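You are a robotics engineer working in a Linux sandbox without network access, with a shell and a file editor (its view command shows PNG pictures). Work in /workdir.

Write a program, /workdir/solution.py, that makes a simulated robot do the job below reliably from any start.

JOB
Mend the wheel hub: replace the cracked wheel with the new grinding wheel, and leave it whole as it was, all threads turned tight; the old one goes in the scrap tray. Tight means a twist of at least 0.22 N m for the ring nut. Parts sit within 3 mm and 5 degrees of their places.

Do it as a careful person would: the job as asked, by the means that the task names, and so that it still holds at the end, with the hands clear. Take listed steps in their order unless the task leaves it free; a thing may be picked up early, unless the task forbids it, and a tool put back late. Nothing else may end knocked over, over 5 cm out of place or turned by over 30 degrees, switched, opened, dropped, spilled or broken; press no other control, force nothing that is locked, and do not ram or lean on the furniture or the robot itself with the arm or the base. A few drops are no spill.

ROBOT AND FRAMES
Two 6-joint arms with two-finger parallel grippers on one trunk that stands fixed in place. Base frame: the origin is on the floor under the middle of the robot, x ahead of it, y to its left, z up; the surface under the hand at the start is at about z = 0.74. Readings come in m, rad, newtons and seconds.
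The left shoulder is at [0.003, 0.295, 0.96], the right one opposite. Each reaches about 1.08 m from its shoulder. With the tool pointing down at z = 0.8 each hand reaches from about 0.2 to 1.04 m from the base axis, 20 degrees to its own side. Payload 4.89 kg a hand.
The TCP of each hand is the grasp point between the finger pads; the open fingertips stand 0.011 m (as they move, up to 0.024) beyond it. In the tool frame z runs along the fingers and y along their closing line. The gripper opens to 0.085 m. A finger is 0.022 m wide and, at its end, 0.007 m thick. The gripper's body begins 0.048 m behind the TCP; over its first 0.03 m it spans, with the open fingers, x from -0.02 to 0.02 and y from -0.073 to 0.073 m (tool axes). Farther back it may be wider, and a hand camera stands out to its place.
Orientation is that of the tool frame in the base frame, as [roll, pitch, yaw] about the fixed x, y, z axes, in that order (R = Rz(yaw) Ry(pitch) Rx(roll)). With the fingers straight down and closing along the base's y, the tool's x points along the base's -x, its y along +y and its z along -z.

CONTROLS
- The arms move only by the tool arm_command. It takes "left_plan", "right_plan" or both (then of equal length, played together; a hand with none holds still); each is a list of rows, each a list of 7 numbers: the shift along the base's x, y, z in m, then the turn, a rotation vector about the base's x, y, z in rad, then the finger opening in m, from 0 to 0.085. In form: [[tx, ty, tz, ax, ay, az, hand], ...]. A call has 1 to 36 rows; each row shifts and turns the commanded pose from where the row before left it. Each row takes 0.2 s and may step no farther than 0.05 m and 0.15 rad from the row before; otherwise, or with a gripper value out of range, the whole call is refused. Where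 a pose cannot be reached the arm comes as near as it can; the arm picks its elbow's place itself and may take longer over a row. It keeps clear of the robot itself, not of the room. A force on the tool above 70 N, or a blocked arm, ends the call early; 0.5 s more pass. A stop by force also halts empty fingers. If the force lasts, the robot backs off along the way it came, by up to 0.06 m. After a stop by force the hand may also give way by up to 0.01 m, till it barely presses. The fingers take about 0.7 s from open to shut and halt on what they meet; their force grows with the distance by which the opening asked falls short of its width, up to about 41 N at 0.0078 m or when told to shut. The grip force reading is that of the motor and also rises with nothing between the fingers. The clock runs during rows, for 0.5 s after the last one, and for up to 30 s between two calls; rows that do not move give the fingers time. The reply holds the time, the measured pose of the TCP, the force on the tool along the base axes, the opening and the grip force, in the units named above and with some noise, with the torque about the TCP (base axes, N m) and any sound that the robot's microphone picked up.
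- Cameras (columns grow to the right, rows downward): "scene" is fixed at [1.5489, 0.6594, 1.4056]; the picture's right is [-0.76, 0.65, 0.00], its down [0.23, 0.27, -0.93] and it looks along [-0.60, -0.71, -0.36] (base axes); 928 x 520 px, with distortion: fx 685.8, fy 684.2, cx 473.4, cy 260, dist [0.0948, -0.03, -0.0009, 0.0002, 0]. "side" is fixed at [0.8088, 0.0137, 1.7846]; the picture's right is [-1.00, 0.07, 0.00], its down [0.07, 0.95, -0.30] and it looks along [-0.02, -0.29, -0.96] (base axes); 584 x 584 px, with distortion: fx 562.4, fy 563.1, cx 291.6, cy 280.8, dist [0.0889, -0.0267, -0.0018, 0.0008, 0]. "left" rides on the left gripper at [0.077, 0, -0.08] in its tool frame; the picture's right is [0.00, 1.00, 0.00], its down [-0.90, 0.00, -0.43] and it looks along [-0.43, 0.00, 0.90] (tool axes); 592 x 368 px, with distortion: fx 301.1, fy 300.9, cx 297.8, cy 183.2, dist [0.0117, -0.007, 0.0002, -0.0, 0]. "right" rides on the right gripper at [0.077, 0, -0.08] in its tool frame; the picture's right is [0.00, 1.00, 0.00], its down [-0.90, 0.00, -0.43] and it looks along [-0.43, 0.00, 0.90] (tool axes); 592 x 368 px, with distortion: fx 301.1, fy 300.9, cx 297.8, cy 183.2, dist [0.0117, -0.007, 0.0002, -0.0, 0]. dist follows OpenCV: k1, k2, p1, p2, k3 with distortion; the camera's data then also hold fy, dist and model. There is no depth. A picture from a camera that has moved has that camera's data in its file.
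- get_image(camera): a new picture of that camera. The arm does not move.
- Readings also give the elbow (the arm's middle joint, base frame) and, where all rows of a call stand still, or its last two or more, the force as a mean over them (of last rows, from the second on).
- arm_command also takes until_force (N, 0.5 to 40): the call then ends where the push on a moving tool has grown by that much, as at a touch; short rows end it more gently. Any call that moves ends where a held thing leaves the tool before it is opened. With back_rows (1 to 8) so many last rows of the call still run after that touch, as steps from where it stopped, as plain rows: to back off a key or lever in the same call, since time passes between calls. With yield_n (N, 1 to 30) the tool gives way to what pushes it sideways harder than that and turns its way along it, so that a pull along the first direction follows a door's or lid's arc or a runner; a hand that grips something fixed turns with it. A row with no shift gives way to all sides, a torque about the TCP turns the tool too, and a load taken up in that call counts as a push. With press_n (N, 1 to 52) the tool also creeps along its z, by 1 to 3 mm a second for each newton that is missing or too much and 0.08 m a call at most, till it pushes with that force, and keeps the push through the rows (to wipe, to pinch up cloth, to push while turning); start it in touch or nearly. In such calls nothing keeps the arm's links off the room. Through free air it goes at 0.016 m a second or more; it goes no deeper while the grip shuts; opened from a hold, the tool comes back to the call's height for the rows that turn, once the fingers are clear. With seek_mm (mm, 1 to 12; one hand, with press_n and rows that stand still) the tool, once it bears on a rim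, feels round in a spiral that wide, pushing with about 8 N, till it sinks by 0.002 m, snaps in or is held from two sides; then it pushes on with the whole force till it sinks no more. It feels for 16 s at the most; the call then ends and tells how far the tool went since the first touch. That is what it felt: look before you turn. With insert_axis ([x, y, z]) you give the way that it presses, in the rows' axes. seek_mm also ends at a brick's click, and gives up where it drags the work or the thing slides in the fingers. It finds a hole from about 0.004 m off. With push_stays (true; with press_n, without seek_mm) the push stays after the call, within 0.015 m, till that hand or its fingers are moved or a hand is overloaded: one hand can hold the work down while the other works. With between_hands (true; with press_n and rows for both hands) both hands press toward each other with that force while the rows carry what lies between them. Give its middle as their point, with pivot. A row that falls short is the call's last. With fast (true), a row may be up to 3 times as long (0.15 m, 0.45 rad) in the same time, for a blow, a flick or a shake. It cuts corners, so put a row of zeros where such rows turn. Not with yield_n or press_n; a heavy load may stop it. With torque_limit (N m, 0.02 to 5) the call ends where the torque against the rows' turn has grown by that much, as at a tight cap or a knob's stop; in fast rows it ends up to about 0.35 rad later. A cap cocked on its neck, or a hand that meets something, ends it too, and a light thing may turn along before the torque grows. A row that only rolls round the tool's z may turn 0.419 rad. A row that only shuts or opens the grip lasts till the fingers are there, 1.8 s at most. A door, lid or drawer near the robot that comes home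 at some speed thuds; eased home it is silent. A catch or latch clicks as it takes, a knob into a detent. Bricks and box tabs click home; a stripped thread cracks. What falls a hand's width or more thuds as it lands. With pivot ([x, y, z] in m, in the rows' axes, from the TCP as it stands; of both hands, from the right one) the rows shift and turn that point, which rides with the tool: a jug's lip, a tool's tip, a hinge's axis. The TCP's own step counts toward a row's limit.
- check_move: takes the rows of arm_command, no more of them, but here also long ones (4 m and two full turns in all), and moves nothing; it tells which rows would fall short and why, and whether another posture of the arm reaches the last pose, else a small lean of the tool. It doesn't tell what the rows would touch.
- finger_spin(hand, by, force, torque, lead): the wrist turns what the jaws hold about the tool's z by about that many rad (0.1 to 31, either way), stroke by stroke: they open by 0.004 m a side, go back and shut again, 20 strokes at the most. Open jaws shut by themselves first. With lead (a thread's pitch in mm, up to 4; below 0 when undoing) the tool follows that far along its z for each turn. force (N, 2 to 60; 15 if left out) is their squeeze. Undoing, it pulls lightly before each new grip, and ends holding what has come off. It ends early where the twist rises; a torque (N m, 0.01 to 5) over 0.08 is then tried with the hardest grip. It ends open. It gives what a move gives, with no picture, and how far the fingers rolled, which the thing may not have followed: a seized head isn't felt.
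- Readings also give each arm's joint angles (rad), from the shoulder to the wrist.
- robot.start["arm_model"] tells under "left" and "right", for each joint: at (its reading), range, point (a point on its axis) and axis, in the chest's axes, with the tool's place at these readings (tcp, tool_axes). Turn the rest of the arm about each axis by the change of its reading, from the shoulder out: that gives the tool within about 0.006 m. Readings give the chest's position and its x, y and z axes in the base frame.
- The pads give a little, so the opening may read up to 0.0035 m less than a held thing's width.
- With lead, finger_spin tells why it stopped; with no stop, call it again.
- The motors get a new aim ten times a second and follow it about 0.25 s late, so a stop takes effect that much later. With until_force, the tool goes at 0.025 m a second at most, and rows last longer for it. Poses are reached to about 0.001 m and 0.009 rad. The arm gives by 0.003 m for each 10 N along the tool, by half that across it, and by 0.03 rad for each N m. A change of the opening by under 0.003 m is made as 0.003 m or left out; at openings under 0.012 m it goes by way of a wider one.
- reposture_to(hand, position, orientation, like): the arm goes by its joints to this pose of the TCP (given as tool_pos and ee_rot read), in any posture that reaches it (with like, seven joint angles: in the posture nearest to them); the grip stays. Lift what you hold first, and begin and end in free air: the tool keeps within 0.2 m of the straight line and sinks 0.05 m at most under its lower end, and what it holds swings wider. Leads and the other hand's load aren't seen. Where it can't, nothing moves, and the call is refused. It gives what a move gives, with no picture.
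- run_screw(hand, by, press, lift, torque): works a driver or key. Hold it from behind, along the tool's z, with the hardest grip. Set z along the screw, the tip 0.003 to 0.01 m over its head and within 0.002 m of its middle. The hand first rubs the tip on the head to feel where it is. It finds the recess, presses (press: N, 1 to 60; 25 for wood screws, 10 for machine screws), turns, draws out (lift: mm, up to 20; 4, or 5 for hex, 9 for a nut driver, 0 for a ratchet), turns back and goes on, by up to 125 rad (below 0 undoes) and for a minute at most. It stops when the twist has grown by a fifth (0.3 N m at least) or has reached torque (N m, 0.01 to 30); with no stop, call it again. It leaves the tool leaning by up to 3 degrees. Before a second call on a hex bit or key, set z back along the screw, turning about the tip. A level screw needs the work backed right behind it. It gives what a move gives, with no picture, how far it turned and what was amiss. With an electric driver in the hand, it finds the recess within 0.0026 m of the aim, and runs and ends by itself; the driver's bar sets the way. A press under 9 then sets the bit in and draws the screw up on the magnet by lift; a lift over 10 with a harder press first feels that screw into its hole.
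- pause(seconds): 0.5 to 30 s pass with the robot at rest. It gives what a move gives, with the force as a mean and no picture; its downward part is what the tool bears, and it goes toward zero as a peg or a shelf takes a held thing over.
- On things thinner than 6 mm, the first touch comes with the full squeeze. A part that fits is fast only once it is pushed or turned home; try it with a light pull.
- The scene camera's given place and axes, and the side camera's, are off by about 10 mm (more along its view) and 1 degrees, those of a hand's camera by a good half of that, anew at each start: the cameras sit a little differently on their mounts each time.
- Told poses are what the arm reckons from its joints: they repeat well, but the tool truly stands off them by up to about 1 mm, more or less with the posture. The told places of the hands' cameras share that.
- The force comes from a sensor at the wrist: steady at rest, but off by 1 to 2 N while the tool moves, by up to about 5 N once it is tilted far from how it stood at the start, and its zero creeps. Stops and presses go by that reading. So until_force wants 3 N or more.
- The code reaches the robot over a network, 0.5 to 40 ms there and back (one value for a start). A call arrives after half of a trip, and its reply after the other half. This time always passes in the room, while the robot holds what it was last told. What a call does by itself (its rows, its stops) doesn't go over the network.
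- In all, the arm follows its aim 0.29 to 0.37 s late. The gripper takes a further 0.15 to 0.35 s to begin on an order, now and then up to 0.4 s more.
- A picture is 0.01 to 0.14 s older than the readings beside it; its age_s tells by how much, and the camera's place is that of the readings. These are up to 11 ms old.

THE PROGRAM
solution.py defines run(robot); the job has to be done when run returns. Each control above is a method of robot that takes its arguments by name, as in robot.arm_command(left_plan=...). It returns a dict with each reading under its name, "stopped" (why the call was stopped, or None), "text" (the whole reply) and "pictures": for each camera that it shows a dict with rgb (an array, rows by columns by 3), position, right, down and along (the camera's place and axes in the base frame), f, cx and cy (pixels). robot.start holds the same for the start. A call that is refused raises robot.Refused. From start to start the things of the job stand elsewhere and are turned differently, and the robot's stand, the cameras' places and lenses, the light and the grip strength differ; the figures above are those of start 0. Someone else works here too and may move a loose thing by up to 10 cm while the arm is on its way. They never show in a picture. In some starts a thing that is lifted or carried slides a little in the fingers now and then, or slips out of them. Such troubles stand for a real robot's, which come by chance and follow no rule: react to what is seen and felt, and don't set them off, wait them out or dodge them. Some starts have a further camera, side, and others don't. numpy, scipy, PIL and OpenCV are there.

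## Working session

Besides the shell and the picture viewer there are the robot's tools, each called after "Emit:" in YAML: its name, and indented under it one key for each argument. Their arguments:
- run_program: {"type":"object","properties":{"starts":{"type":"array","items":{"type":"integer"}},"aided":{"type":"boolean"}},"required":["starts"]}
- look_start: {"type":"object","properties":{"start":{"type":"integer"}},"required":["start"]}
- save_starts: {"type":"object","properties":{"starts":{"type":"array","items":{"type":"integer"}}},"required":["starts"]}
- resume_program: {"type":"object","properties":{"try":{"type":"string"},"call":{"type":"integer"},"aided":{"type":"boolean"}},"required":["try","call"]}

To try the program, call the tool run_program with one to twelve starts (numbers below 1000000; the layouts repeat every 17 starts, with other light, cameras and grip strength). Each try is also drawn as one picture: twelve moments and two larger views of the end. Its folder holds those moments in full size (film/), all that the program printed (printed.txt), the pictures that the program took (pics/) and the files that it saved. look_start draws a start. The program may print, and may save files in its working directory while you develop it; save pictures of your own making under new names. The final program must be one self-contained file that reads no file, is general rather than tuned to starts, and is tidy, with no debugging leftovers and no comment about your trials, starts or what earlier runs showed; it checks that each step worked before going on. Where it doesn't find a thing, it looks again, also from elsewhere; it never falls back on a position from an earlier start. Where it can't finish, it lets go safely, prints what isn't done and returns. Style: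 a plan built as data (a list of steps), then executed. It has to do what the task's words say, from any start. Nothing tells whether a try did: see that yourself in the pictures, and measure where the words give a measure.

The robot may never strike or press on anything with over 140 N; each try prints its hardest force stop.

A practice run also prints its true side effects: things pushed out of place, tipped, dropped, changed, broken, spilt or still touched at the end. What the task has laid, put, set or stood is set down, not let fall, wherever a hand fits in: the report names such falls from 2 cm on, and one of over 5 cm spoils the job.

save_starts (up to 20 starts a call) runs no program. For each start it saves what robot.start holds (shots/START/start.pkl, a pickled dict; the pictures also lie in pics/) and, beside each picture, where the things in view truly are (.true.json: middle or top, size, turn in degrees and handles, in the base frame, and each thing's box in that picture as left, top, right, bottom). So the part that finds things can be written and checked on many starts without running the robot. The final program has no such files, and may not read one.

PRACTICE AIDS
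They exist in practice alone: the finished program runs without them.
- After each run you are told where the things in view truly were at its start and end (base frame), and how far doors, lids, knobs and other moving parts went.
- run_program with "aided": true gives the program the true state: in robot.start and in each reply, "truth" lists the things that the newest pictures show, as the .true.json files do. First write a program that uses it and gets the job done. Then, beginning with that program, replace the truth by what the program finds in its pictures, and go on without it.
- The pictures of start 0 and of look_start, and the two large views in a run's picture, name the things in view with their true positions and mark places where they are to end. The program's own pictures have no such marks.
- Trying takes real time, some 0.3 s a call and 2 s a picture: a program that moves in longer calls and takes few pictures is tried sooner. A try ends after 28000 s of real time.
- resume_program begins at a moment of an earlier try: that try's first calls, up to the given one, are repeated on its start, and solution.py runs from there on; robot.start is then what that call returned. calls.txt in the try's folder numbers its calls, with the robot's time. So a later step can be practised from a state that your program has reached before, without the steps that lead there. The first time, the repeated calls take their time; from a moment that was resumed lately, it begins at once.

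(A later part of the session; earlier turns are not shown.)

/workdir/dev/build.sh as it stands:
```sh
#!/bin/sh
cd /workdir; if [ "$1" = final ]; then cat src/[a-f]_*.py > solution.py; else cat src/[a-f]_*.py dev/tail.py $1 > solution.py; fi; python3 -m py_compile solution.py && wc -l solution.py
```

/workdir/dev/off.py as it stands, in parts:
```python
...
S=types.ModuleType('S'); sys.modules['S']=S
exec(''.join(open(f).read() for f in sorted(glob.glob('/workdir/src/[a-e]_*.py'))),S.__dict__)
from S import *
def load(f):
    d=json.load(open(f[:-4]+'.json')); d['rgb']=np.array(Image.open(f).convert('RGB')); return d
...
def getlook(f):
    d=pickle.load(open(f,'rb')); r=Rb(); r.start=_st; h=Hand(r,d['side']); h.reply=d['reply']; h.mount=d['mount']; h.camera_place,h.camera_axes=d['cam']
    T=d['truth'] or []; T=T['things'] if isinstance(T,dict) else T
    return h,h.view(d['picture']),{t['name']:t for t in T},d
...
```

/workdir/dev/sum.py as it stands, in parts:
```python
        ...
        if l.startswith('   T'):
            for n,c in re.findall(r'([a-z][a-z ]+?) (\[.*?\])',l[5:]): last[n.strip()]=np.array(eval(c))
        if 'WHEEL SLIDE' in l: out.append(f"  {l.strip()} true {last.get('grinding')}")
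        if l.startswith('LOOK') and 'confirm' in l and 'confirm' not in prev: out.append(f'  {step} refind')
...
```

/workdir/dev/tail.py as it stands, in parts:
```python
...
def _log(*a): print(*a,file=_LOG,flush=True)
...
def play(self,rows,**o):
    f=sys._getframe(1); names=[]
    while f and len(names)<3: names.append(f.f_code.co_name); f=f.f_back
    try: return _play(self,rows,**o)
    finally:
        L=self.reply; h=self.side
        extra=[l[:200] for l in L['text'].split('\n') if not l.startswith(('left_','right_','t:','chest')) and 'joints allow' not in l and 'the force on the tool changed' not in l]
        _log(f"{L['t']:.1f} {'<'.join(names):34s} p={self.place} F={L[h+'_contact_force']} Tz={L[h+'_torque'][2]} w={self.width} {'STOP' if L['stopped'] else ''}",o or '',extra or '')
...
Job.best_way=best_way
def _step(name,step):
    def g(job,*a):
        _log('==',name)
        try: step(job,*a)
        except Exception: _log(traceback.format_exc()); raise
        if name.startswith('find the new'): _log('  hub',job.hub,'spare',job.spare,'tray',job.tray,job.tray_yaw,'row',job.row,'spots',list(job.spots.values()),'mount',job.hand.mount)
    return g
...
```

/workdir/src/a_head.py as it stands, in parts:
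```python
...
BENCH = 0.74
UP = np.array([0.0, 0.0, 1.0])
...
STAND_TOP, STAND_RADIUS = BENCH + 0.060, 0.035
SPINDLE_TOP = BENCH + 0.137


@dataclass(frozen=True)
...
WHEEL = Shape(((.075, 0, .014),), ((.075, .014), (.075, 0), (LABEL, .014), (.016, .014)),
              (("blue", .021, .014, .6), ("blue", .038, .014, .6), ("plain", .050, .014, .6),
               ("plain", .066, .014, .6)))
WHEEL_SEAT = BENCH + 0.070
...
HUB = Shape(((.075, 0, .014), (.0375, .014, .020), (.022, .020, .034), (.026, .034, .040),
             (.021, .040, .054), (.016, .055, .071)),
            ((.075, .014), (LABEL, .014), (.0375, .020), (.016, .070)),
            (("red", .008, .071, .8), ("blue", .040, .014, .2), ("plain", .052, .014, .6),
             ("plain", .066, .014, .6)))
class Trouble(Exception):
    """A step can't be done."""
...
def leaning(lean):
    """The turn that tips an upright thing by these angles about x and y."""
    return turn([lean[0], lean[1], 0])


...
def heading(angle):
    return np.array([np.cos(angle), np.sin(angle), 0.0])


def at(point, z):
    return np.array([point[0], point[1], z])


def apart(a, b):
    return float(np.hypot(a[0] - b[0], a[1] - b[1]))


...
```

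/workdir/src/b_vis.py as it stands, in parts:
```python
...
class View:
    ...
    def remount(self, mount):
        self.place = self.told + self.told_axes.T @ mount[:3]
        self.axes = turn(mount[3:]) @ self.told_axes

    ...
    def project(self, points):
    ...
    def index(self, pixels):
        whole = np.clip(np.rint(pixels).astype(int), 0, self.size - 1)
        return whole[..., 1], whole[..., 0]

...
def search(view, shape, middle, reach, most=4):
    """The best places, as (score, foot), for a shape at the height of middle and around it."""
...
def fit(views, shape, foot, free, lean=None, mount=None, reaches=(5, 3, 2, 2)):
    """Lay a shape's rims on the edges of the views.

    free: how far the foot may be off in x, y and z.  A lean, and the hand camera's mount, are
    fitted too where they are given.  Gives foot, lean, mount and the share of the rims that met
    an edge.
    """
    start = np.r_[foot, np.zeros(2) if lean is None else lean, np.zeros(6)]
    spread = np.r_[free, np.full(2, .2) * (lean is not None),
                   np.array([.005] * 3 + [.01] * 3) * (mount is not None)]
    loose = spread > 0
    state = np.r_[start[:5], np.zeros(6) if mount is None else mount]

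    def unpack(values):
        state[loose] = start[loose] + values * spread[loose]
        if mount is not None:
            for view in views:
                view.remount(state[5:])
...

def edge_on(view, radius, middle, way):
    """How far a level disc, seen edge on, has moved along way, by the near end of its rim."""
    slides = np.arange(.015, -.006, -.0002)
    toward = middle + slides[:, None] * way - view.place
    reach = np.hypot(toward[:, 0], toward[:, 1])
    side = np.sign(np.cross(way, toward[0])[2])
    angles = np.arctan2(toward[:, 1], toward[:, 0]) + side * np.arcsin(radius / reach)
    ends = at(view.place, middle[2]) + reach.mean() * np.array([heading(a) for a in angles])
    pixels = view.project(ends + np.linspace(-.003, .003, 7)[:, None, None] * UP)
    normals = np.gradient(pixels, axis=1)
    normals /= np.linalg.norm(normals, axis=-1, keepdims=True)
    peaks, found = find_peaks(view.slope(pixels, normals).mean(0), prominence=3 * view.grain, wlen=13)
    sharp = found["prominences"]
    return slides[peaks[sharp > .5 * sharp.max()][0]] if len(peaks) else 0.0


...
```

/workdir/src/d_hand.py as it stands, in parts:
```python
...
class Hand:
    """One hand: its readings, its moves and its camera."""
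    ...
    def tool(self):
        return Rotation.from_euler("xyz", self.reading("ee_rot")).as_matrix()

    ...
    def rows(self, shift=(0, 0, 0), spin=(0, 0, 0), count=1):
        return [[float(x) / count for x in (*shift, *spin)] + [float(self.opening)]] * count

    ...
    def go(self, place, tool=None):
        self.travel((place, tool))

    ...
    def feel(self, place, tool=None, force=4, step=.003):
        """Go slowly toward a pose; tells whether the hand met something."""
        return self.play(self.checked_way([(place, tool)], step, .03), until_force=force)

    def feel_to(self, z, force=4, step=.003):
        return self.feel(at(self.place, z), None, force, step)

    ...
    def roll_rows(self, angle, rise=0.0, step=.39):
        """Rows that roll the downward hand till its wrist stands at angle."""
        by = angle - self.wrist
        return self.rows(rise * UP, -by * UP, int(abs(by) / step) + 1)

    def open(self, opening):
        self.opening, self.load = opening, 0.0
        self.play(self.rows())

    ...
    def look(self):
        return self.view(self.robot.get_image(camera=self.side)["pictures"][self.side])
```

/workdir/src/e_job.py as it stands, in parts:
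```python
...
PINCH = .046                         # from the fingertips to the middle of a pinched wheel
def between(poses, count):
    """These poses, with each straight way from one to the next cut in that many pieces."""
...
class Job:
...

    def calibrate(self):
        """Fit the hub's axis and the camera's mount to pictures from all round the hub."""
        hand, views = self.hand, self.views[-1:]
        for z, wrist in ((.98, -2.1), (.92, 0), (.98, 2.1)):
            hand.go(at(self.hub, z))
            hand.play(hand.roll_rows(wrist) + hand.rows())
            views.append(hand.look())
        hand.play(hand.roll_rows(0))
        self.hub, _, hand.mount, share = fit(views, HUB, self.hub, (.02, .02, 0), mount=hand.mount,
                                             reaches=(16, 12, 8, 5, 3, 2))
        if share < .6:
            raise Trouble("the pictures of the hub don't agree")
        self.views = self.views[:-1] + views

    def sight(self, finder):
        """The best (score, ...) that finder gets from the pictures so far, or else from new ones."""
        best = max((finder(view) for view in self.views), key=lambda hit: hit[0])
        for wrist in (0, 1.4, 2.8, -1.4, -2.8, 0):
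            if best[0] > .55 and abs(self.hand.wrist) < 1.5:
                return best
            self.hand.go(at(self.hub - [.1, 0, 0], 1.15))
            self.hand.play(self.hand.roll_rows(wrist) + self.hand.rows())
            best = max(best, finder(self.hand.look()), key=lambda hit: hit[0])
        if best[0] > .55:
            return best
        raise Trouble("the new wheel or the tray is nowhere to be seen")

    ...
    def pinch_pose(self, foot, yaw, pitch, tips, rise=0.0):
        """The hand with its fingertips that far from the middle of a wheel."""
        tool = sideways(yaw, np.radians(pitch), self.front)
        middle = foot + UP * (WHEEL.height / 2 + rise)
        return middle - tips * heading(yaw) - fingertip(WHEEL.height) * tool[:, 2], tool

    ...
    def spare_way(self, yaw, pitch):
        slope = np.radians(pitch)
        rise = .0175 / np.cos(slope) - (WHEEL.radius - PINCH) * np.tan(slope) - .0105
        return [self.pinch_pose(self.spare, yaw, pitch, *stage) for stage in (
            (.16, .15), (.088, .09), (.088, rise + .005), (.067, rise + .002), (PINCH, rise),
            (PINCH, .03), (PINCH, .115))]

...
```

```bash
cd /workdir; cat > dev/ed.py <<'E'
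def sub(path, old, new, count=1):
    s=open(path).read(); assert s.count(old)>=1,(path,old)
    if count==1: assert s.count(old)==1,(path,old,s.count(old))
    open(path,'w').write(s.replace(old,new))
def cut(path, a, b, new):
    s=open(path).read(); i=s.index(a); j=s.index(b,i) if b else len(s); open(path,'w').write(s[:i]+new+s[j:])
H,V,A,D,J,R=['/workdir/src/'+n+'.py' for n in('a_head','b_vis','c_arm','d_hand','e_job','f_run')]
E
python3 - <<'E'
import sys; sys.path.insert(0,'dev'); from ed import *
sub(J,'''        return [self.pinch_pose(self.spare, yaw, pitch, *stage) for stage in (
            (.16, .15), (.088, .09), (.088, rise + .005), (.067, rise + .002), (PINCH, rise),
            (PINCH, .03), (PINCH, .115))]''','''        way = [self.pinch_pose(self.spare, yaw, pitch, *stage) for stage in (
            (.16, .15), (.088, .09), (.088, rise + .005), (.067, rise + .002), (PINCH, rise),
            (PINCH, .03))]
        return way + [self.pinch_pose(self.spare - .06 * heading(self.row), yaw, pitch, PINCH, .11)]''')
E
cat > dev/x_drop.py <<'E'

# ---- fault injection: drop each wheel once
import random
_rng=random.Random(); _done=set(); _travel=Hand.travel
def travel(self,*poses):
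    who=[sys._getframe(k).f_code.co_name for k in (1,2)]
    key='old' if 'lay_in_tray' in who else 'new' if 'mount_new_wheel' in who or 'fetch_new_wheel' in who else None
    if key and key not in _done and self.load==WHEEL.height and ('fetch_new_wheel' not in who or _rng.random()<.35):
        _done.add(key); f=_rng.uniform(0,1)
        p,t=between([(self.place,self.tool),poses[-1]],20)[int(f*20)]
        _travel(self,(p,t)); self.feel_to(.835,3,.005)
        _log('INJECT',key,who,round(f,2),self.place)
        self.load=0; self.opening=.06
        self.play(self.rows(-.035*self.tool[:,2],count=3)+self.rows(count=3))
        self.feel(self.place-.02*self.tool[:,2],None,8,.005)
        self.load=WHEEL.height; self.opening=0; self.play(self.rows(count=2))
    return _travel(self,*poses)
Hand.travel=travel
PLAN=PLAN[:9]
E
python3 - <<'E'
s=open('/workdir/dev/tail.py').read()
s=s.replace("def _step(name,step):","""_lw=Job.locate_wheel
def locate_wheel(self,*a):
    r=_lw(self,*a); _log('  WHEEL AT',r[1]+leaning(r[2])[:,2]*.007,'tilt',np.degrees(np.linalg.norm(r[2])).round(1)); return r
Job.locate_wheel=locate_wheel
def _step(name,step):""")
open('/workdir/dev/tail.py','w').write(s)
s=open('/workdir/dev/sum.py').read()
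s=s.replace("last[n.strip()]=np.array(eval(c))","last[n.strip()]=np.array(eval(c))\n            tl=dict((n.strip(),t) for n,t in re.findall(r'([a-z][a-z ]+?) \\[.*?\\] (t\\w+)',l[5:]))")
s=s.replace("        if 'WHEEL SLIDE'","        if 'INJECT' in l: out.append('  '+l)\n        if 'WHEEL AT' in l: out.append(f\"{l} new {last.get('grinding')}{tl.get('grinding')} old {last.get('cracked w')}{tl.get('cracked w')}\")\n        if 'WHEEL SLIDE'")
open('/workdir/dev/sum.py','w').write(s)
E
dev/build.sh dev/x_drop.py; cd dev; python3 t5.py | cut -c1-170
```

```text
1700 solution.py
0 right [ 0.85 -0.29] ['-40 () 10.2 j5=2.56', '-35 () 12.0 j5=2.46', '-28 (8,) 12.0 j5=2.32'] [12, 12, 12, 12, 12, 12] 1.0
1 right [ 0.85 -0.24] ['-38 () 8.5 j5=2.60', '-35 () 12.0 j5=2.54', '-24 (8,) 5.3 j5=2.28'] [10, 8, 12, 6, 9, 10] 1.8
2 right [ 0.8  -0.24] ['-36 () 8.2 j5=2.60', '-30 () 12.0 j5=2.50', '-32 (8,) 12.0 j5=2.50'] [10, 9, 12, 12, 9, 10] 0.7
3 left [0.806 0.255] ['-42 () 12.0 j5=1.75', '-35 () 12.0 j5=2.33', '-34 (8,) 12.0 j5=1.71'] [-1000, 12, 12, 12, 12, -1000] 0.3
6 right [ 0.8  -0.34] ['-41 () 11.9 j5=2.54', '-35 () 12.0 j5=2.40', '-34 (8,) 12.0 j5=2.41'] [12, 12, 12, 12, 12, 12] 0.9
10 right [ 0.85 -0.19] ['-35 () 6.6 j5=2.61', '-30 () 12.0 j5=2.53', '-16 (12,) -1.2 j5=2.14'] [10, 8, 12, 6, 8, 10] 1.8
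12 right [ 0.8  -0.29] ['-40 () 9.9 j5=2.59', '-35 () 12.0 j5=2.50', '-34 (8,) 12.0 j5=2.48'] [11, 10, 12, 12, 10, 11] 0.9
14 left [0.771 0.29 ] ['-42 () 12.0 j5=1.68', '-35 () 12.0 j5=2.32', '-34 (8,) 12.0 j5=1.65'] [-1000, 12, 12, 12, 12, -1000] 0.4
```

Emit:
run_program:
  starts: [0,2,3,6,10,12]
  aided: true

```text
start 0: the program ran to its end; ended at 403 s after 282 calls; force stops 0; side effects: none; picture: runs/027_start0/film.png
truly, at the start (base frame, m): grinding wheel middle [1.09, -0.28, 0.807], turned -180.0 degrees; outer flange middle [0.85, -0.29, 0.834], turned -180.0 degrees; thrust washer middle [0.85, -0.29, 0.847], turned -180.0 degrees; ring nut middle [0.85, -0.29, 0.857], turned 180.0 degrees; nose cap middle [0.85, -0.29, 0.873], turned -180.0 degrees; cracked wheel middle [0.85, -0.29, 0.817], turned 180.0 degrees; hub tray top [0.6, -0.29, 0.744], turned -180.0 degrees; scrap tray middle [0.6, -0.29, 0.752], turned -180.0 degrees
truly, at the end (base frame, m): grinding wheel middle [0.99, -0.319, 0.75], turned 148.0 degrees; outer flange middle [0.355, -0.233, 0.75], turned -180.0 degrees; thrust washer middle [0.432, -0.37, 0.743], turned -180.0 degrees; ring nut middle [0.431, -0.282, 0.747], turned 107.0 degrees; nose cap middle [0.434, -0.194, 0.748], turned -180.0 degrees; cracked wheel middle [0.599, -0.291, 0.751], turned 69.0 degrees; hub tray top [0.6, -0.29, 0.744], turned -180.0 degrees; leaflet middle [0.784, -0.525, 0.873], turned -177.0 degrees; scrap tray middle [0.6, -0.29, 0.752], turned -180.0 degrees
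Looking for the wheel that has left the fingers.
Looking for the wheel that has left the fingers.
Couldn't put the new wheel on: a pose is out of reach.
Not done: put the new wheel on.

start 2: the program ran to its end; ended at 301 s after 208 calls; force stops 0; side effects: none; picture: runs/027_start2/film.png
truly, at the start (base frame, m): grinding wheel middle [1.04, -0.23, 0.807], turned -180.0 degrees; outer flange middle [0.8, -0.24, 0.834], turned -180.0 degrees; thrust washer middle [0.8, -0.24, 0.847], turned -180.0 degrees; ring nut middle [0.8, -0.24, 0.857], turned 180.0 degrees; nose cap middle [0.8, -0.24, 0.873], turned -180.0 degrees; cracked wheel middle [0.8, -0.24, 0.817], turned 180.0 degrees; hub tray top [0.55, -0.24, 0.744], turned -180.0 degrees
truly, at the end (base frame, m): grinding wheel middle [1.04, -0.23, 0.807], turned -180.0 degrees; outer flange middle [0.305, -0.18, 0.75], turned 176.0 degrees; thrust washer middle [0.386, -0.316, 0.743], turned 179.0 degrees; ring nut middle [0.385, -0.228, 0.747], turned 99.0 degrees; nose cap middle [0.384, -0.14, 0.748], turned 180.0 degrees; cracked wheel middle [0.642, -0.222, 0.77], turned -172.0 degrees; hub tray top [0.549, -0.239, 0.744], turned 180.0 degrees; scrap tray middle [0.549, -0.239, 0.752], turned 180.0 degrees
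The washer slipped out of the fingers; looking for it.
Couldn't lay the cracked wheel in the scrap tray: a pose is out of reach.
Not done: lay the cracked wheel in the scrap tray; put the new wheel on.

start 3: the program ran to its end; ended at 23 s after 23 calls; force stops 0; side effects: none; picture: runs/027_start3/film.png
truly, at the start (base frame, m): grinding wheel middle [0.969, 0.431, 0.807], turned -135.0 degrees; outer flange middle [0.806, 0.255, 0.834], turned -135.0 degrees; thrust washer middle [0.806, 0.255, 0.847], turned -135.0 degrees; ring nut middle [0.806, 0.255, 0.857], turned -135.0 degrees; nose cap middle [0.806, 0.255, 0.873], turned -135.0 degrees; cracked wheel middle [0.806, 0.255, 0.817], turned -135.0 degrees; hub tray top [0.629, 0.078, 0.744], turned -135.0 degrees; scrap tray middle [0.629, 0.078, 0.752], turned -135.0 degrees
truly, at the end (base frame, m): grinding wheel middle [0.969, 0.431, 0.807], turned -135.0 degrees; outer flange middle [0.806, 0.255, 0.834], turned -135.0 degrees; thrust washer middle [0.806, 0.255, 0.847], turned -135.0 degrees; ring nut middle [0.806, 0.255, 0.857], turned -135.0 degrees; nose cap middle [0.806, 0.255, 0.873], turned -135.0 degrees; cracked wheel middle [0.806, 0.255, 0.817], turned -135.0 degrees; hub tray top [0.629, 0.078, 0.744], turned -135.0 degrees; leaflet middle [0.938, 0.017, 0.873], turned -138.0 degrees; scrap tray middle [0.629, 0.078, 0.752], turned -135.0 degrees
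Couldn't measure the hub: the pictures of the hub don't agree.
Not done: measure the hub; find the new wheel, the tray and room on the bench; take the cap off; unscrew the nut; take the washer off; take the flange off; lay the cracked wheel in the scrap tray; put the new wheel on.

start 6: the program ran to its end; ended at 509 s after 329 calls; force stops 0; side effects: hub wheel is still touched; picture: runs/027_start6/film.png
truly, at the start (base frame, m): grinding wheel middle [1.04, -0.33, 0.807], turned -180.0 degrees; outer flange middle [0.8, -0.34, 0.834], turned -180.0 degrees; thrust washer middle [0.8, -0.34, 0.847], turned -180.0 degrees; ring nut middle [0.8, -0.34, 0.857], turned -180.0 degrees; nose cap middle [0.8, -0.34, 0.873], turned -180.0 degrees; cracked wheel middle [0.8, -0.34, 0.817], turned -180.0 degrees; hub tray top [0.55, -0.34, 0.744], turned -180.0 degrees; scrap tray middle [0.55, -0.34, 0.752], turned -180.0 degrees
truly, at the end (base frame, m): grinding wheel middle [0.801, -0.339, 0.817], turned -83.0 degrees; outer flange middle [0.292, -0.242, 0.75], turned 176.0 degrees; thrust washer middle [0.375, -0.42, 0.743], turned 179.0 degrees; ring nut middle [0.375, -0.331, 0.747], turned 107.0 degrees; nose cap middle [0.379, -0.244, 0.748], turned -180.0 degrees; cracked wheel middle [0.576, -0.325, 0.751], turned -175.0 degrees; hub tray top [0.551, -0.34, 0.744], turned 180.0 degrees; leaflet middle [0.863, -0.591, 0.873], turned -173.0 degrees; scrap tray middle [0.551, -0.34, 0.752], turned 180.0 degrees
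Looking for the wheel that has left the fingers.
Looking for the wheel that has left the fingers.
The new wheel is on, the hub is whole and tight, and the old wheel is in the tray.

start 10: the program ran to its end; ended at 284 s after 188 calls; force stops 0; side effects: none; picture: runs/027_start10/film.png
truly, at the start (base frame, m): grinding wheel middle [1.09, -0.18, 0.807], turned -180.0 degrees; outer flange middle [0.85, -0.19, 0.834], turned -180.0 degrees; thrust washer middle [0.85, -0.19, 0.847], turned -180.0 degrees; ring nut middle [0.85, -0.19, 0.857], turned 180.0 degrees; nose cap middle [0.85, -0.19, 0.873], turned -180.0 degrees; cracked wheel middle [0.85, -0.19, 0.817], turned 180.0 degrees; hub tray top [0.6, -0.19, 0.744], turned -180.0 degrees; scrap tray middle [0.6, -0.19, 0.752], turned -180.0 degrees
truly, at the end (base frame, m): grinding wheel middle [1.09, -0.18, 0.807], turned -180.0 degrees; outer flange middle [0.346, -0.122, 0.75], turned 179.0 degrees; thrust washer middle [0.431, -0.27, 0.743], turned 180.0 degrees; ring nut middle [0.423, -0.183, 0.747], turned 98.0 degrees; nose cap middle [0.43, -0.095, 0.748], turned 180.0 degrees; cracked wheel middle [0.762, -0.163, 0.784], turned 105.0 degrees; hub tray top [0.57, -0.188, 0.744], turned 180.0 degrees; scrap tray middle [0.57, -0.188, 0.752], turned 180.0 degrees; leaflet middle [0.828, -0.448, 0.873], turned 178.0 degrees
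Couldn't lay the cracked wheel in the scrap tray: a pose is out of reach.
Not done: lay the cracked wheel in the scrap tray; put the new wheel on.

start 12: the program ran to its end; ended at 506 s after 334 calls; force stops 0; side effects: hub wheel is still touched; picture: runs/027_start12/film.png
truly, at the start (base frame, m): grinding wheel middle [1.04, -0.28, 0.807], turned -180.0 degrees; outer flange middle [0.8, -0.29, 0.834], turned -180.0 degrees; thrust washer middle [0.8, -0.29, 0.847], turned -180.0 degrees; ring nut middle [0.8, -0.29, 0.857], turned 180.0 degrees; nose cap middle [0.8, -0.29, 0.873], turned -180.0 degrees; cracked wheel middle [0.8, -0.29, 0.817], turned 180.0 degrees; hub tray top [0.55, -0.29, 0.744], turned -180.0 degrees; scrap tray middle [0.55, -0.29, 0.752], turned -180.0 degrees
truly, at the end (base frame, m): grinding wheel middle [0.8, -0.29, 0.817], turned -125.0 degrees; outer flange middle [0.304, -0.232, 0.75], turned 175.0 degrees; thrust washer middle [0.383, -0.365, 0.743], turned -180.0 degrees; ring nut middle [0.385, -0.279, 0.747], turned 108.0 degrees; nose cap middle [0.386, -0.191, 0.748], turned 180.0 degrees; cracked wheel middle [0.561, -0.271, 0.751], turned -174.0 degrees; hub tray top [0.55, -0.29, 0.744], turned -180.0 degrees; leaflet middle [0.848, -0.547, 0.873], turned -174.0 degrees; scrap tray middle [0.55, -0.29, 0.752], turned -180.0 degrees
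Looking for the wheel that has left the fingers.
Looking for the wheel that has left the fingers.
The new wheel is on, the hub is whole and tight, and the old wheel is in the tray.
```

```bash
cd /workdir; python3 dev/sum.py 027 | cut -c1-250; cut -c1-200 runs/027_start3/log.txt | head -40
```

```text
## 027_start0
  lay the cracked wheel in  271.9 feel<feel_to<travel                p=[ 0.758  -0.2486  0.8864] F=[-0.3, -2.5, -4.4] Tz=0.33 w=0.0141 STOP {'u 
  INJECT old ['go', 'lay_in_tray'] 0.16 [ 0.758  -0.2486  0.8864]
  WHEEL AT [ 0.6837 -0.2974  0.7681] tilt 13.0 new [ 1.09  -0.28   0.807]t0 old [ 0.684 -0.296  0.768]t167
  lay the cracked wheel in  EMPTY 309.6 open<grasp<take_by_wall            p=[ 0.6939 -0.3384  0.7858] F=[-0.1, 0.6, -0.1] Tz=-0.02 w=0.0625   
  lay the cracked wheel in  322.1 feel<put_wheel<retrieve_wheel      p=[ 0.6122 -0.3327  0.7667] F=[0.0, 0.1, -4.2] Tz=0.01 w=0.0625 STOP {'unt 
  WHEEL AT [ 0.5983 -0.2918  0.7508] tilt 0.1 new [ 1.09  -0.28   0.807]t0 old [ 0.599 -0.291  0.751]t180
  put the new wheel on 369.7 feel<feel_to<travel                p=[ 0.9868 -0.2521  0.8363] F=[-0.7, -2.4, -3.7] Tz=0.31 w=0.0141 STOP {'u 
  INJECT new ['go', 'fetch_new_wheel'] 0.68 [ 0.9868 -0.2521  0.8363]
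  WHEEL AT [ 0.9901 -0.3205  0.7513] tilt 1.2 new [ 0.99  -0.319  0.75 ]t3 old [ 0.599 -0.291  0.751]t180
    NOREACH checked_way [array([ 0.9298, -0.2701,  1.0204]), array([ 0.9632, -0.2852,  0.917 ]), array([ 0.9632, -0.2852,  0.836 ])]
  <run_path>.Trouble: a pose is out of reach
## 027_start10
  lay the cracked wheel in  276.0 feel<feel_to<travel                p=[ 0.7314 -0.1537  0.8948] F=[1.4, 1.9, -4.3] Tz=-0.16 w=0.0139 STOP {'un 
  INJECT old ['go', 'lay_in_tray'] 0.26 [ 0.7314 -0.1537  0.8948]
    NOREACH checked_way [array([ 0.6846, -0.1239,  0.9011])]
  <run_path>.Trouble: a pose is out of reach
    NOREACH checked_way [array([ 0.6678, -0.1133,  0.9032])]
## 027_start12
  INJECT old ['go', 'lay_in_tray'] 0.9 [ 0.5373 -0.2563  0.835 ]
  WHEEL AT [ 0.5622 -0.2711  0.7501] tilt 0.6 new [ 1.04  -0.28   0.807]t0 old [ 0.561 -0.271  0.751]t0
  INJECT new ['go', 'fetch_new_wheel'] 0.43 [ 0.9569 -0.2435  0.8345]
  WHEEL AT [ 0.9618 -0.3095  0.7808] tilt 28.1 new [ 0.961 -0.309  0.781]t27 old [ 0.561 -0.271  0.751]t0
  put the new wheel on EMPTY 390.8 open<grasp<take_by_wall            p=[ 0.9741 -0.2755  0.8095] F=[-1.2, 1.5, 1.3] Tz=-0.04 w=0.0624   
  put the new wheel on 406.9 feel<put_wheel<retrieve_wheel      p=[ 1.0006 -0.2591  0.8227] F=[0.3, 0.2, -0.6] Tz=0.0 w=0.0624 STOP {'unti 
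  WHEEL AT [ 1.0423 -0.2802  0.8066] tilt 0.5 new [ 1.041 -0.28   0.807]t0 old [ 0.561 -0.271  0.751]t0
  WHEEL SLIDE [ 0.0037 -0.0028  0.    ] true [ 0.804 -0.292  0.916]
  put the new wheel on SEEK4 478.8 ['[0.0029, 0.0043, -0.0001]']
## 027_start2
  take the washer off 191.1 feel<feel_to<lift_off              p=[ 0.7999 -0.2389  0.9162] F=[-0.4, -0.7, -0.2] Tz=-0.01 w=0.0408 STOP {' ['stopped in row 11 (right hand): the held thing left the tool; the commanded pose is now the measured one']
  take the washer off refind
  INJECT old ['go', 'lay_in_tray'] 0.63 [ 0.5956 -0.203   0.8353]
    NOREACH checked_way [array([ 0.5521, -0.1728,  0.8496])]
  <run_path>.Trouble: a pose is out of reach
    NOREACH checked_way [array([ 0.5349, -0.162 ,  0.8546])]
## 027_start3
  <run_path>.Trouble: the pictures of the hub don't agree
## 027_start6
  INJECT old ['go', 'lay_in_tray'] 0.76 [ 0.5602 -0.3039  0.8341]
  WHEEL AT [ 0.5749 -0.3254  0.7505] tilt 0.3 new [ 1.04  -0.33   0.807]t0 old [ 0.576 -0.325  0.751]t0
  INJECT new ['go', 'fetch_new_wheel'] 0.19 [ 0.9715 -0.292   0.8357]
  WHEEL AT [ 0.9938 -0.3207  0.7945] tilt 42.1 new [ 0.994 -0.321  0.795]t42 old [ 0.576 -0.325  0.751]t0
  put the new wheel on EMPTY 389.6 open<grasp<take_by_wall            p=[ 1.0027 -0.2815  0.8181] F=[-0.7, 0.3, 1.5] Tz=0.05 w=0.0624   
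  put the new wheel on 409.8 feel<put_wheel<retrieve_wheel      p=[ 0.9952 -0.3147  0.8222] F=[-0.2, 0.1, -3.5] Tz=0.02 w=0.0624 STOP {'un 
  WHEEL AT [ 1.0396 -0.3291  0.8065] tilt 0.2 new [ 1.04  -0.33   0.807]t0 old [ 0.576 -0.325  0.751]t0
  WHEEL SLIDE [ 0.0002 -0.0001 -0.    ] true [ 0.8   -0.341  0.916]
  put the new wheel on SEEK4 481.1 ['[-0.0025, -0.0024, -0.0006]']
== find the hub
1.2 open<find_hub<g                    p=[0.5944 0.5331 1.0908] F=[-0.1, -0.1, 0.0] Tz=0.01 w=0.0851   
2.0 open<find_hub<g                    p=[ 0.5602 -0.01    1.0951] F=[-0.3, 0.1, 0.0] Tz=0.0 w=0.0851   
   search [(0.69, array([0.8307, 0.236 , 0.81  ])), (0.24, array([0.832 , 0.2627, 0.81  ]))]
   search [(0.88, array([0.8  , 0.256, 0.81 ]))]
   search [(0.74, array([0.8213, 0.2373, 0.81  ]))]
   search []
7.0 travel<travel<clear_for            p=[ 0.3497 -0.4199  1.2498] F=[0.1, 0.6, 0.1] Tz=-0.02 w=0.0851   
9.4 travel<travel<go                   p=[0.7506 0.2558 1.0605] F=[0.0, 1.0, 0.3] Tz=-0.01 w=0.0851   
LOOK 1 try_hubs find_hub
   T grinding  [0.969, 0.431, 0.807] t0; outer fla [0.806, 0.255, 0.834] t0; thrust wa [0.806, 0.255, 0.847] t0; ring nut [0.806, 0.255, 0.857] t0; nose cap [0.806, 0.255, 0.873] t0; cracked w [0.806,
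   search [(0.75, array([0.816 , 0.2507, 0.81  ]))]
== measure the hub
11.0 travel<travel<go                   p=[0.8161 0.2515 0.9798] F=[-0.1, 0.1, -0.6] Tz=0.0 w=0.0851   
13.1 calibrate<g<run                    p=[0.8161 0.2514 0.9801] F=[0.0, 0.0, 0.3] Tz=-0.01 w=0.0851   
LOOK 2 calibrate g
   T grinding  [0.969, 0.431, 0.807] t0; outer fla [0.806, 0.255, 0.834] t0; thrust wa [0.806, 0.255, 0.847] t0; ring nut [0.806, 0.255, 0.857] t0; nose cap [0.806, 0.255, 0.873] t0; cracked w [0.806,
14.4 travel<travel<go                   p=[0.816  0.2503 0.9198] F=[0.5, -0.5, 0.9] Tz=-0.01 w=0.0851   
16.4 calibrate<g<run                    p=[0.8159 0.2502 0.92  ] F=[0.2, 0.0, 0.4] Tz=0.01 w=0.0851   
LOOK 3 calibrate g
   T grinding  [0.969, 0.431, 0.807] t0; outer fla [0.806, 0.255, 0.834] t0; thrust wa [0.806, 0.255, 0.847] t0; ring nut [0.806, 0.255, 0.857] t0; nose cap [0.806, 0.255, 0.873] t0; cracked w [0.806,
17.8 travel<travel<go                   p=[0.8158 0.2512 0.9803] F=[0.1, 0.2, -0.6] Tz=0.0 w=0.0851   
19.9 calibrate<g<run                    p=[0.816  0.2511 0.9803] F=[0.8, 0.6, -1.0] Tz=-0.02 w=0.0851   
LOOK 4 calibrate g
   T grinding  [0.969, 0.431, 0.807] t0; outer fla [0.806, 0.255, 0.834] t0; thrust wa [0.806, 0.255, 0.847] t0; ring nut [0.806, 0.255, 0.857] t0; nose cap [0.806, 0.255, 0.873] t0; cracked w [0.806,
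21.8 calibrate<g<run                    p=[0.8157 0.251  0.9802] F=[0.9, -0.7, -1.2] Tz=-0.01 w=0.0851   
   fit [array([0.8137, 0.251 , 0.81  ]), array([0., 0.]), array([-0.0013,  0.0001,  0.0093, -0.0086, -0.0058,  0.0001]), np.float64(0.59)]
Traceback (most recent call last):
  File "solution.py", line 1677, in g
    try: step(job,*a)
         ~~~~^^^^^^^^
  File "solution.py", line 809, in calibrate
    raise Trouble("the pictures of the hub don't agree")
<run_path>.Trouble: the pictures of the hub don't agree

21.8 open<let_go<run                    p=[0.8157 0.251  0.9802] F=[0.9, -0.7, -1.2] Tz=-0.01 w=0.0851   
```

```bash
cd /workdir; python3 - <<'E'
import sys; sys.path.insert(0,'dev'); from ed import *
sub(V,'''def edge_on(''','''def rough_mount(views, shape, foot):
    """A first foot and mount, from where each of these views by itself puts a shape."""
    middle = shape.height / 2 * UP
    sights = [(view, view.project(found + middle))
              for view in views for _, found in search(view, shape, foot, .04, 1)]

    def misses(values):
        for view, _ in sights:
            view.remount(values[2:] * MOUNT_PLAY)
        point = foot + middle + at(values[:2], 0) * .02
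        return np.concatenate([(view.project(point) - pixel) / 2 for view, pixel in sights] + [values])

    values = least_squares(misses, np.zeros(8), loss="soft_l1").x
    return foot + at(values[:2], 0) * .02, values[2:] * MOUNT_PLAY


def edge_on(''')
sub(V,'''    spread = np.r_[free, np.full(2, .2) * (lean is not None),
                   np.array([.005] * 3 + [.01] * 3) * (mount is not None)]''','''    spread = np.r_[free, np.full(2, .2) * (lean is not None), MOUNT_PLAY * (mount is not None)]''')
sub(H,'''SPINDLE_TOP = BENCH + 0.137
''','''SPINDLE_TOP = BENCH + 0.137
MOUNT_PLAY = np.array([.005] * 3 + [.01] * 3)    # shift and turn that a hand camera may be off by
''')
cut(J,'    def calibrate(','    def sight(','''    def calibrate(self):
        """Fit the hub's axis and the camera's mount to pictures from all round the hub."""
        hand, first = self.hand, self.views.pop()
        for rise in 0, .015, .03:
            views = [first]
            for z, wrist in (.98, -2.1), (.92, 0), (.98, 2.1):
                hand.go(at(self.hub, z + rise))
                hand.play(hand.roll_rows(wrist) + hand.rows())
                views.append(hand.look())
            hand.play(hand.roll_rows(0))
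            self.hub, mount = rough_mount(views, HUB, self.hub)
            self.hub, _, hand.mount, share = fit(views, HUB, self.hub, (.02, .02, 0), mount=mount,
                                                 reaches=(12, 8, 5, 3, 2, 2))
            if share > .7:
                self.views += views
                return
        raise Trouble("the pictures of the hub don't agree")

''')
E
cat > dev/t14.py <<'E'
from off import *
from multiprocessing import Pool
def job(a):
    d,k=a; rng=np.random.default_rng(k)
    fs=[f for f in sorted(glob.glob(d+'/look*.pkl'))[:7] if pickle.load(open(f,'rb'))['who'] in('try_hubs','calibrate')][-4:]
    L=[getlook(f) for f in fs]; views=[l[1] for l in L]; T=L[0][2]; true=np.array(T['nose cap']['centre'])
    if k:
        extra=rng.normal(size=6)*MOUNT_PLAY*.8
        for v in views: v.remount(extra); v.told,v.told_axes=v.place,v.axes; v.remount(np.zeros(6))
    hit=search(views[0],HUB,at(true,WHEEL_SEAT),.08,1)
    if not hit: return d,k,None
    hub=hit[0][1]; e0=apart(hub,true)
    old=fit(views,HUB,hub,(.02,.02,0),mount=np.zeros(6),reaches=(16,12,8,5,3,2))
    for v in views: v.remount(np.zeros(6))
    h,m=rough_mount(views,HUB,hub); new=fit(views,HUB,h,(.02,.02,0),mount=m,reaches=(12,8,5,3,2,2))
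    return d[14:],k,hit[0][0],e0*1e3,apart(old[0],true)*1e3,old[3],apart(h,true)*1e3,apart(new[0],true)*1e3,new[3]
ds=sorted(glob.glob('/workdir/runs/02[267]*'))
R=Pool(6).map(job,[(d,k*(i+1)) for i,d in enumerate(ds) for k in (0,1,1000,77)])
print([r for r in R if r[2] is None]); R=[r for r in R if r[2] is not None]
A=np.array([r[2:] for r in R]); print('score e0 olderr oldshare rough newerr newshare'); print(np.percentile(A,[0,10,50,90,100],axis=0).round(2))
for r in R:
    if r[7]>1.5 or r[8]<.75 or r[4]>2: print(r[:2],np.round(r[2:],2))
E
cd dev; nproc; time python3 t14.py
```

```text
2
[]
score e0 olderr oldshare rough newerr newshare
[[ 0.46  0.    0.08  0.46  0.1   0.08  0.91]
 [ 0.67  2.83  0.26  0.58  0.28  0.26  0.92]
 [ 0.79  6.15  0.66  0.93  0.92  0.48  0.93]
 [ 0.85 12.88 14.7   0.94  1.87  1.17  0.94]
 [ 0.88 18.49 20.63  0.95  2.78  1.36  0.95]]
('022_start0', 77) [ 0.72 11.33 12.44  0.57  1.6   0.46  0.92]
('022_start11', 2) [ 0.84 11.04 10.22  0.58  0.1   0.08  0.91]
('022_start12', 3) [ 0.8  16.47 17.22  0.56  1.21  0.82  0.92]
('022_start12', 3000) [ 0.77 10.02 11.99  0.57  1.21  0.82  0.92]
('022_start16', 5000) [ 0.81 18.31 18.34  0.58  0.54  0.45  0.94]
('022_start2', 6) [0.8  9.91 7.95 0.59 1.73 1.36 0.93]
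('022_start2', 6000) [ 0.79 14.98 18.78  0.58  0.82  1.36  0.93]
('022_start7', 10) [ 0.82 13.13 14.78  0.59  1.71  0.24  0.94]
('022_start7', 770) [ 0.74 12.88 13.19  0.58  1.62  0.23  0.94]
('022_start8', 11000) [ 0.74 10.99 10.65  0.59  0.48  0.36  0.94]
('022_start8', 847) [ 0.74 11.04  9.35  0.57  0.2   0.36  0.94]
('026_start12', 13) [ 0.79 16.67 17.77  0.59  0.7   0.75  0.92]
('026_start16', 14) [ 0.84 18.49 20.63  0.46  1.15  0.49  0.94]
('026_start19', 17) [ 0.57 14.02 14.7   0.56  0.26  0.33  0.93]
('026_start19', 17000) [ 0.46 14.56 20.52  0.59  2.78  0.33  0.93]
('026_start2', 1386) [ 0.83 12.88 10.13  0.58  1.73  1.3   0.94]
('026_start23', 22) [ 0.79 18.2  17.75  0.57  1.5   0.31  0.92]
('026_start27', 23) [ 0.84 11.87 13.01  0.57  1.11  0.4   0.94]
('026_start27', 23000) [ 0.84 15.85 19.93  0.58  0.28  0.41  0.94]
('026_start27', 1771) [ 0.79 11.93  9.15  0.58  0.16  0.41  0.94]
('027_start0', 25) [ 0.85 12.88 16.71  0.59  0.66  0.53  0.93]
('027_start10', 26) [ 0.56 14.13 18.17  0.58  1.38  0.4   0.93]
('027_start10', 2002) [ 0.64 12.02  9.59  0.6   1.24  0.4   0.93]
('027_start12', 2079) [ 0.78 11.33 15.48  0.58  1.89  0.78  0.92]
('027_start3', 0) [ 0.74 10.43  3.25  0.7   1.25  0.46  0.94]
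('027_start3', 29) [ 0.72 10.41  4.39  0.62  1.48  0.46  0.94]
real	0m59.726s
user	1m53.215s
sys	0m3.743s
```

```bash
cd /workdir; grep -o 'scrap tra \[[^]]*\]' runs/027_start10/log.txt | uniq -c; grep -n 'LOOK' runs/027_start10/log.txt | tail -4; for s in 12 6; do sed -n '/WHEEL SLIDE/,$p' runs/027_start$s/log.txt | cut -c1-125 | grep -v '^   \(fit\|search\|T\)' ; done;  sed -n '/WHEEL AT/,/WHEEL SLIDE/p' runs/027_start12/log.txt | grep -A22 'open<grasp<take_by_wall' | cut -c1-150 | head -30
```

```text
      7 scrap tra [0.6, -0.19, 0.752]
24:LOOK 4 calibrate g
46:LOOK 5 survey g
52:LOOK 6 survey g
160:LOOK 7 check_tray scrap_old_wheel
  WHEEL SLIDE [ 0.0037 -0.0028  0.    ]
452.0 travel<travel<go                   p=[ 0.7415 -0.2438  0.902 ] F=[0.7, 2.2, -2.7] Tz=-0.27 w=0.0139   
453.1 travel<travel<go                   p=[ 0.7413 -0.244   0.9019] F=[0.3, 2.2, -3.1] Tz=-0.25 w=0.0139   
454.2 travel<travel<go                   p=[ 0.7413 -0.244   0.9016] F=[0.3, 2.2, -2.5] Tz=-0.24 w=0.0139   
459.1 feel<feel_to<lower_onto_spindle    p=[ 0.7414 -0.2444  0.846 ] F=[0.6, 1.9, -3.3] Tz=-0.24 w=0.0139 STOP {'until_force'
478.8 press<lower_onto_spindle<mount_new_wheel p=[ 0.7445 -0.2396  0.8169] F=[9.9, 7.6, 0.4] Tz=0.4 w=0.0139  {'press_n': 8, 
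481.0 open<leave_wheel<mount_new_wheel   p=[ 0.7442 -0.2398  0.817 ] F=[-0.1, 2.6, 1.7] Tz=-0.25 w=0.0297   
483.2 feel<<genexpr><leave_wheel         p=[ 0.7398 -0.2469  0.8187] F=[-0.1, 1.7, 1.6] Tz=-0.17 w=0.0297  {'until_force': 8}
484.7 feel<<genexpr><leave_wheel         p=[ 0.7333 -0.2382  0.8243] F=[0.5, 2.1, 2.0] Tz=-0.26 w=0.0297  {'until_force': 8} 
486.7 feel<<genexpr><leave_wheel         p=[ 0.7141 -0.2224  0.8232] F=[0.8, 2.0, 1.6] Tz=-0.27 w=0.0297  {'until_force': 8} 
488.4 feel<leave_wheel<mount_new_wheel   p=[ 0.7128 -0.2222  0.8432] F=[0.2, 2.2, 1.6] Tz=-0.26 w=0.0297  {'until_force': 8} 
490.0 travel<travel<go                   p=[ 0.7132 -0.2226  0.9431] F=[0.3, 2.3, 2.5] Tz=-0.25 w=0.0297   
492.4 travel<travel<change_posture       p=[ 0.7003 -0.2931  1.0503] F=[1.3, 2.1, 1.5] Tz=-0.3 w=0.0297   
499.9 travel<travel<hop                  p=[ 0.8005 -0.2895  0.9115] F=[0.7, -0.3, -0.3] Tz=0.01 w=0.0297   
501.2 open<push_home<seat_wheel          p=[ 0.8005 -0.2895  0.9115] F=[0.5, 0.0, -0.1] Tz=0.01 w=0.0495   
505.6 feel<feel_to<push_home             p=[ 0.8008 -0.2894  0.8457] F=[-0.1, 0.5, 0.9] Tz=0.0 w=0.0495 STOP {'until_force': 
  WHEEL SLIDE [ 0.0002 -0.0001 -0.    ]
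455.8 travel<travel<go                   p=[ 0.7455 -0.2944  0.9022] F=[-2.8, 1.3, -7.7] Tz=0.23 w=0.014   
460.8 feel<feel_to<lower_onto_spindle    p=[ 0.7455 -0.2941  0.8458] F=[-2.6, 1.3, -8.6] Tz=0.16 w=0.014 STOP {'until_force':
481.1 press<lower_onto_spindle<mount_new_wheel p=[ 0.743  -0.2962  0.8164] F=[-4.1, -2.0, -0.9] Tz=-0.17 w=0.014  {'press_n':
483.7 open<leave_wheel<mount_new_wheel   p=[ 0.7429 -0.2962  0.8165] F=[-2.5, 1.0, -3.4] Tz=0.23 w=0.0297   
485.9 feel<<genexpr><leave_wheel         p=[ 0.7437 -0.2908  0.8199] F=[-2.5, 0.7, -2.9] Tz=0.22 w=0.0297  {'until_force': 8}
487.4 feel<<genexpr><leave_wheel         p=[ 0.7342 -0.2841  0.8231] F=[-1.6, 0.3, -2.1] Tz=0.18 w=0.0297  {'until_force': 8}
489.4 feel<<genexpr><leave_wheel         p=[ 0.7149 -0.2685  0.8232] F=[-1.9, 0.0, -1.8] Tz=0.24 w=0.0297  {'until_force': 8}
491.2 feel<leave_wheel<mount_new_wheel   p=[ 0.7151 -0.2686  0.8431] F=[-2.5, 0.7, -2.5] Tz=0.2 w=0.0297  {'until_force': 8} 
492.8 travel<travel<go                   p=[ 0.7142 -0.2685  0.9432] F=[-1.9, 0.7, -2.2] Tz=0.16 w=0.0297   
495.3 travel<travel<change_posture       p=[ 0.6998 -0.3421  1.0505] F=[-1.5, 0.6, -4.3] Tz=-0.03 w=0.0297   
502.7 travel<travel<hop                  p=[ 0.7994 -0.3395  0.9118] F=[0.4, 0.4, 1.1] Tz=-0.02 w=0.0297   
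504.1 open<push_home<seat_wheel          p=[ 0.7993 -0.3392  0.9118] F=[0.6, 0.1, 0.7] Tz=-0.01 w=0.0496   
508.5 feel<feel_to<push_home             p=[ 0.7996 -0.3392  0.8452] F=[0.8, -0.2, 2.1] Tz=0.01 w=0.0496 STOP {'until_force':
390.8 open<grasp<take_by_wall            p=[ 0.9741 -0.2755  0.8095] F=[-1.2, 1.5, 1.3] Tz=-0.04 w=0.0624   
392.1 feel<take_by_wall<retrieve_wheel   p=[ 0.9751 -0.2757  0.8207] F=[1.0, -0.1, -4.6] Tz=0.0 w=0.0624  {'until_force': 20} 
394.6 feel<take_by_wall<retrieve_wheel   p=[ 0.9752 -0.2758  0.8603] F=[0.6, 0.4, -4.6] Tz=-0.03 w=0.0624  {'until_force': 20} 
395.8 travel<travel<go                   p=[ 0.9746 -0.2757  0.88  ] F=[1.0, 0.1, -4.6] Tz=0.0 w=0.0624   
LOOK 16 put_wheel retrieve_wheel
   T grinding  [0.961, -0.309, 0.851] t27; outer fla [0.304, -0.232, 0.75] t0; thrust wa [0.383, -0.365, 0.743] t0; ring nut [0.385, -0.279, 0.747] t0
   fit [array([ 0.9649, -0.3091,  0.8467]), array([ 0.1189, -0.4601]), array([0., 0., 0., 0., 0., 0.]), np.float64(0.9358)]
402.3 travel<travel<put_wheel            p=[ 0.9975 -0.259   0.8459] F=[0.6, 0.1, -4.6] Tz=0.02 w=0.0624   
403.4 travel<travel<go                   p=[ 0.9999 -0.2592  0.8461] F=[0.1, -0.2, -4.6] Tz=0.01 w=0.0624   
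406.9 feel<put_wheel<retrieve_wheel      p=[ 1.0006 -0.2591  0.8227] F=[0.3, 0.2, -0.6] Tz=0.0 w=0.0624 STOP {'until_force': 4} 
408.4 open<put_wheel<retrieve_wheel      p=[ 1.0007 -0.2592  0.8227] F=[0.7, 0.0, 0.4] Tz=0.02 w=0.0799   
409.8 travel<travel<go                   p=[ 0.9895 -0.2618  0.8811] F=[0.5, 0.1, 0.0] Tz=-0.01 w=0.0799   
410.7 open<retrieve_wheel<fit_new_wheel  p=[ 0.9896 -0.2618  0.881 ] F=[0.4, -0.2, 0.2] Tz=0.0 w=0.0799   
412.8 travel<travel<hop                  p=[ 0.9188 -0.2732  1.02  ] F=[1.3, 0.1, 0.9] Tz=-0.01 w=0.0799   
LOOK 17 look_down locate_wheel
   T grinding  [1.041, -0.28, 0.807] t0; outer fla [0.304, -0.232, 0.75] t0; thrust wa [0.383, -0.365, 0.743] t0; ring nut [0.385, -0.279, 0.747] t0; 
418.2 travel<travel<go                   p=[ 0.9192 -0.2732  1.0202] F=[0.4, 0.2, 0.2] Tz=0.0 w=0.0799   
LOOK 18 look_down locate_wheel
   T grinding  [1.041, -0.28, 0.807] t0; outer fla [0.304, -0.232, 0.75] t0; thrust wa [0.383, -0.365, 0.743] t0; ring nut [0.385, -0.279, 0.747] t0; 
   fit [array([ 1.0423, -0.2802,  0.7996]), array([-0.0019, -0.0078]), array([0., 0., 0., 0., 0., 0.]), np.float64(0.9259)]
   fit [array([ 1.0538, -0.2748,  0.795 ]), array([ 0.3317, -1.0667]), array([0., 0., 0., 0., 0., 0.]), np.float64(0.3695)]
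   fit [array([ 1.0423, -0.2802,  0.7996]), array([-0.0019, -0.0078]), array([0., 0., 0., 0., 0., 0.]), np.float64(0.9259)]
   fit [array([ 1.0523, -0.285 ,  0.8008]), array([-0.4641, -0.9645]), array([0., 0., 0., 0., 0., 0.]), np.float64(0.3994)]
```

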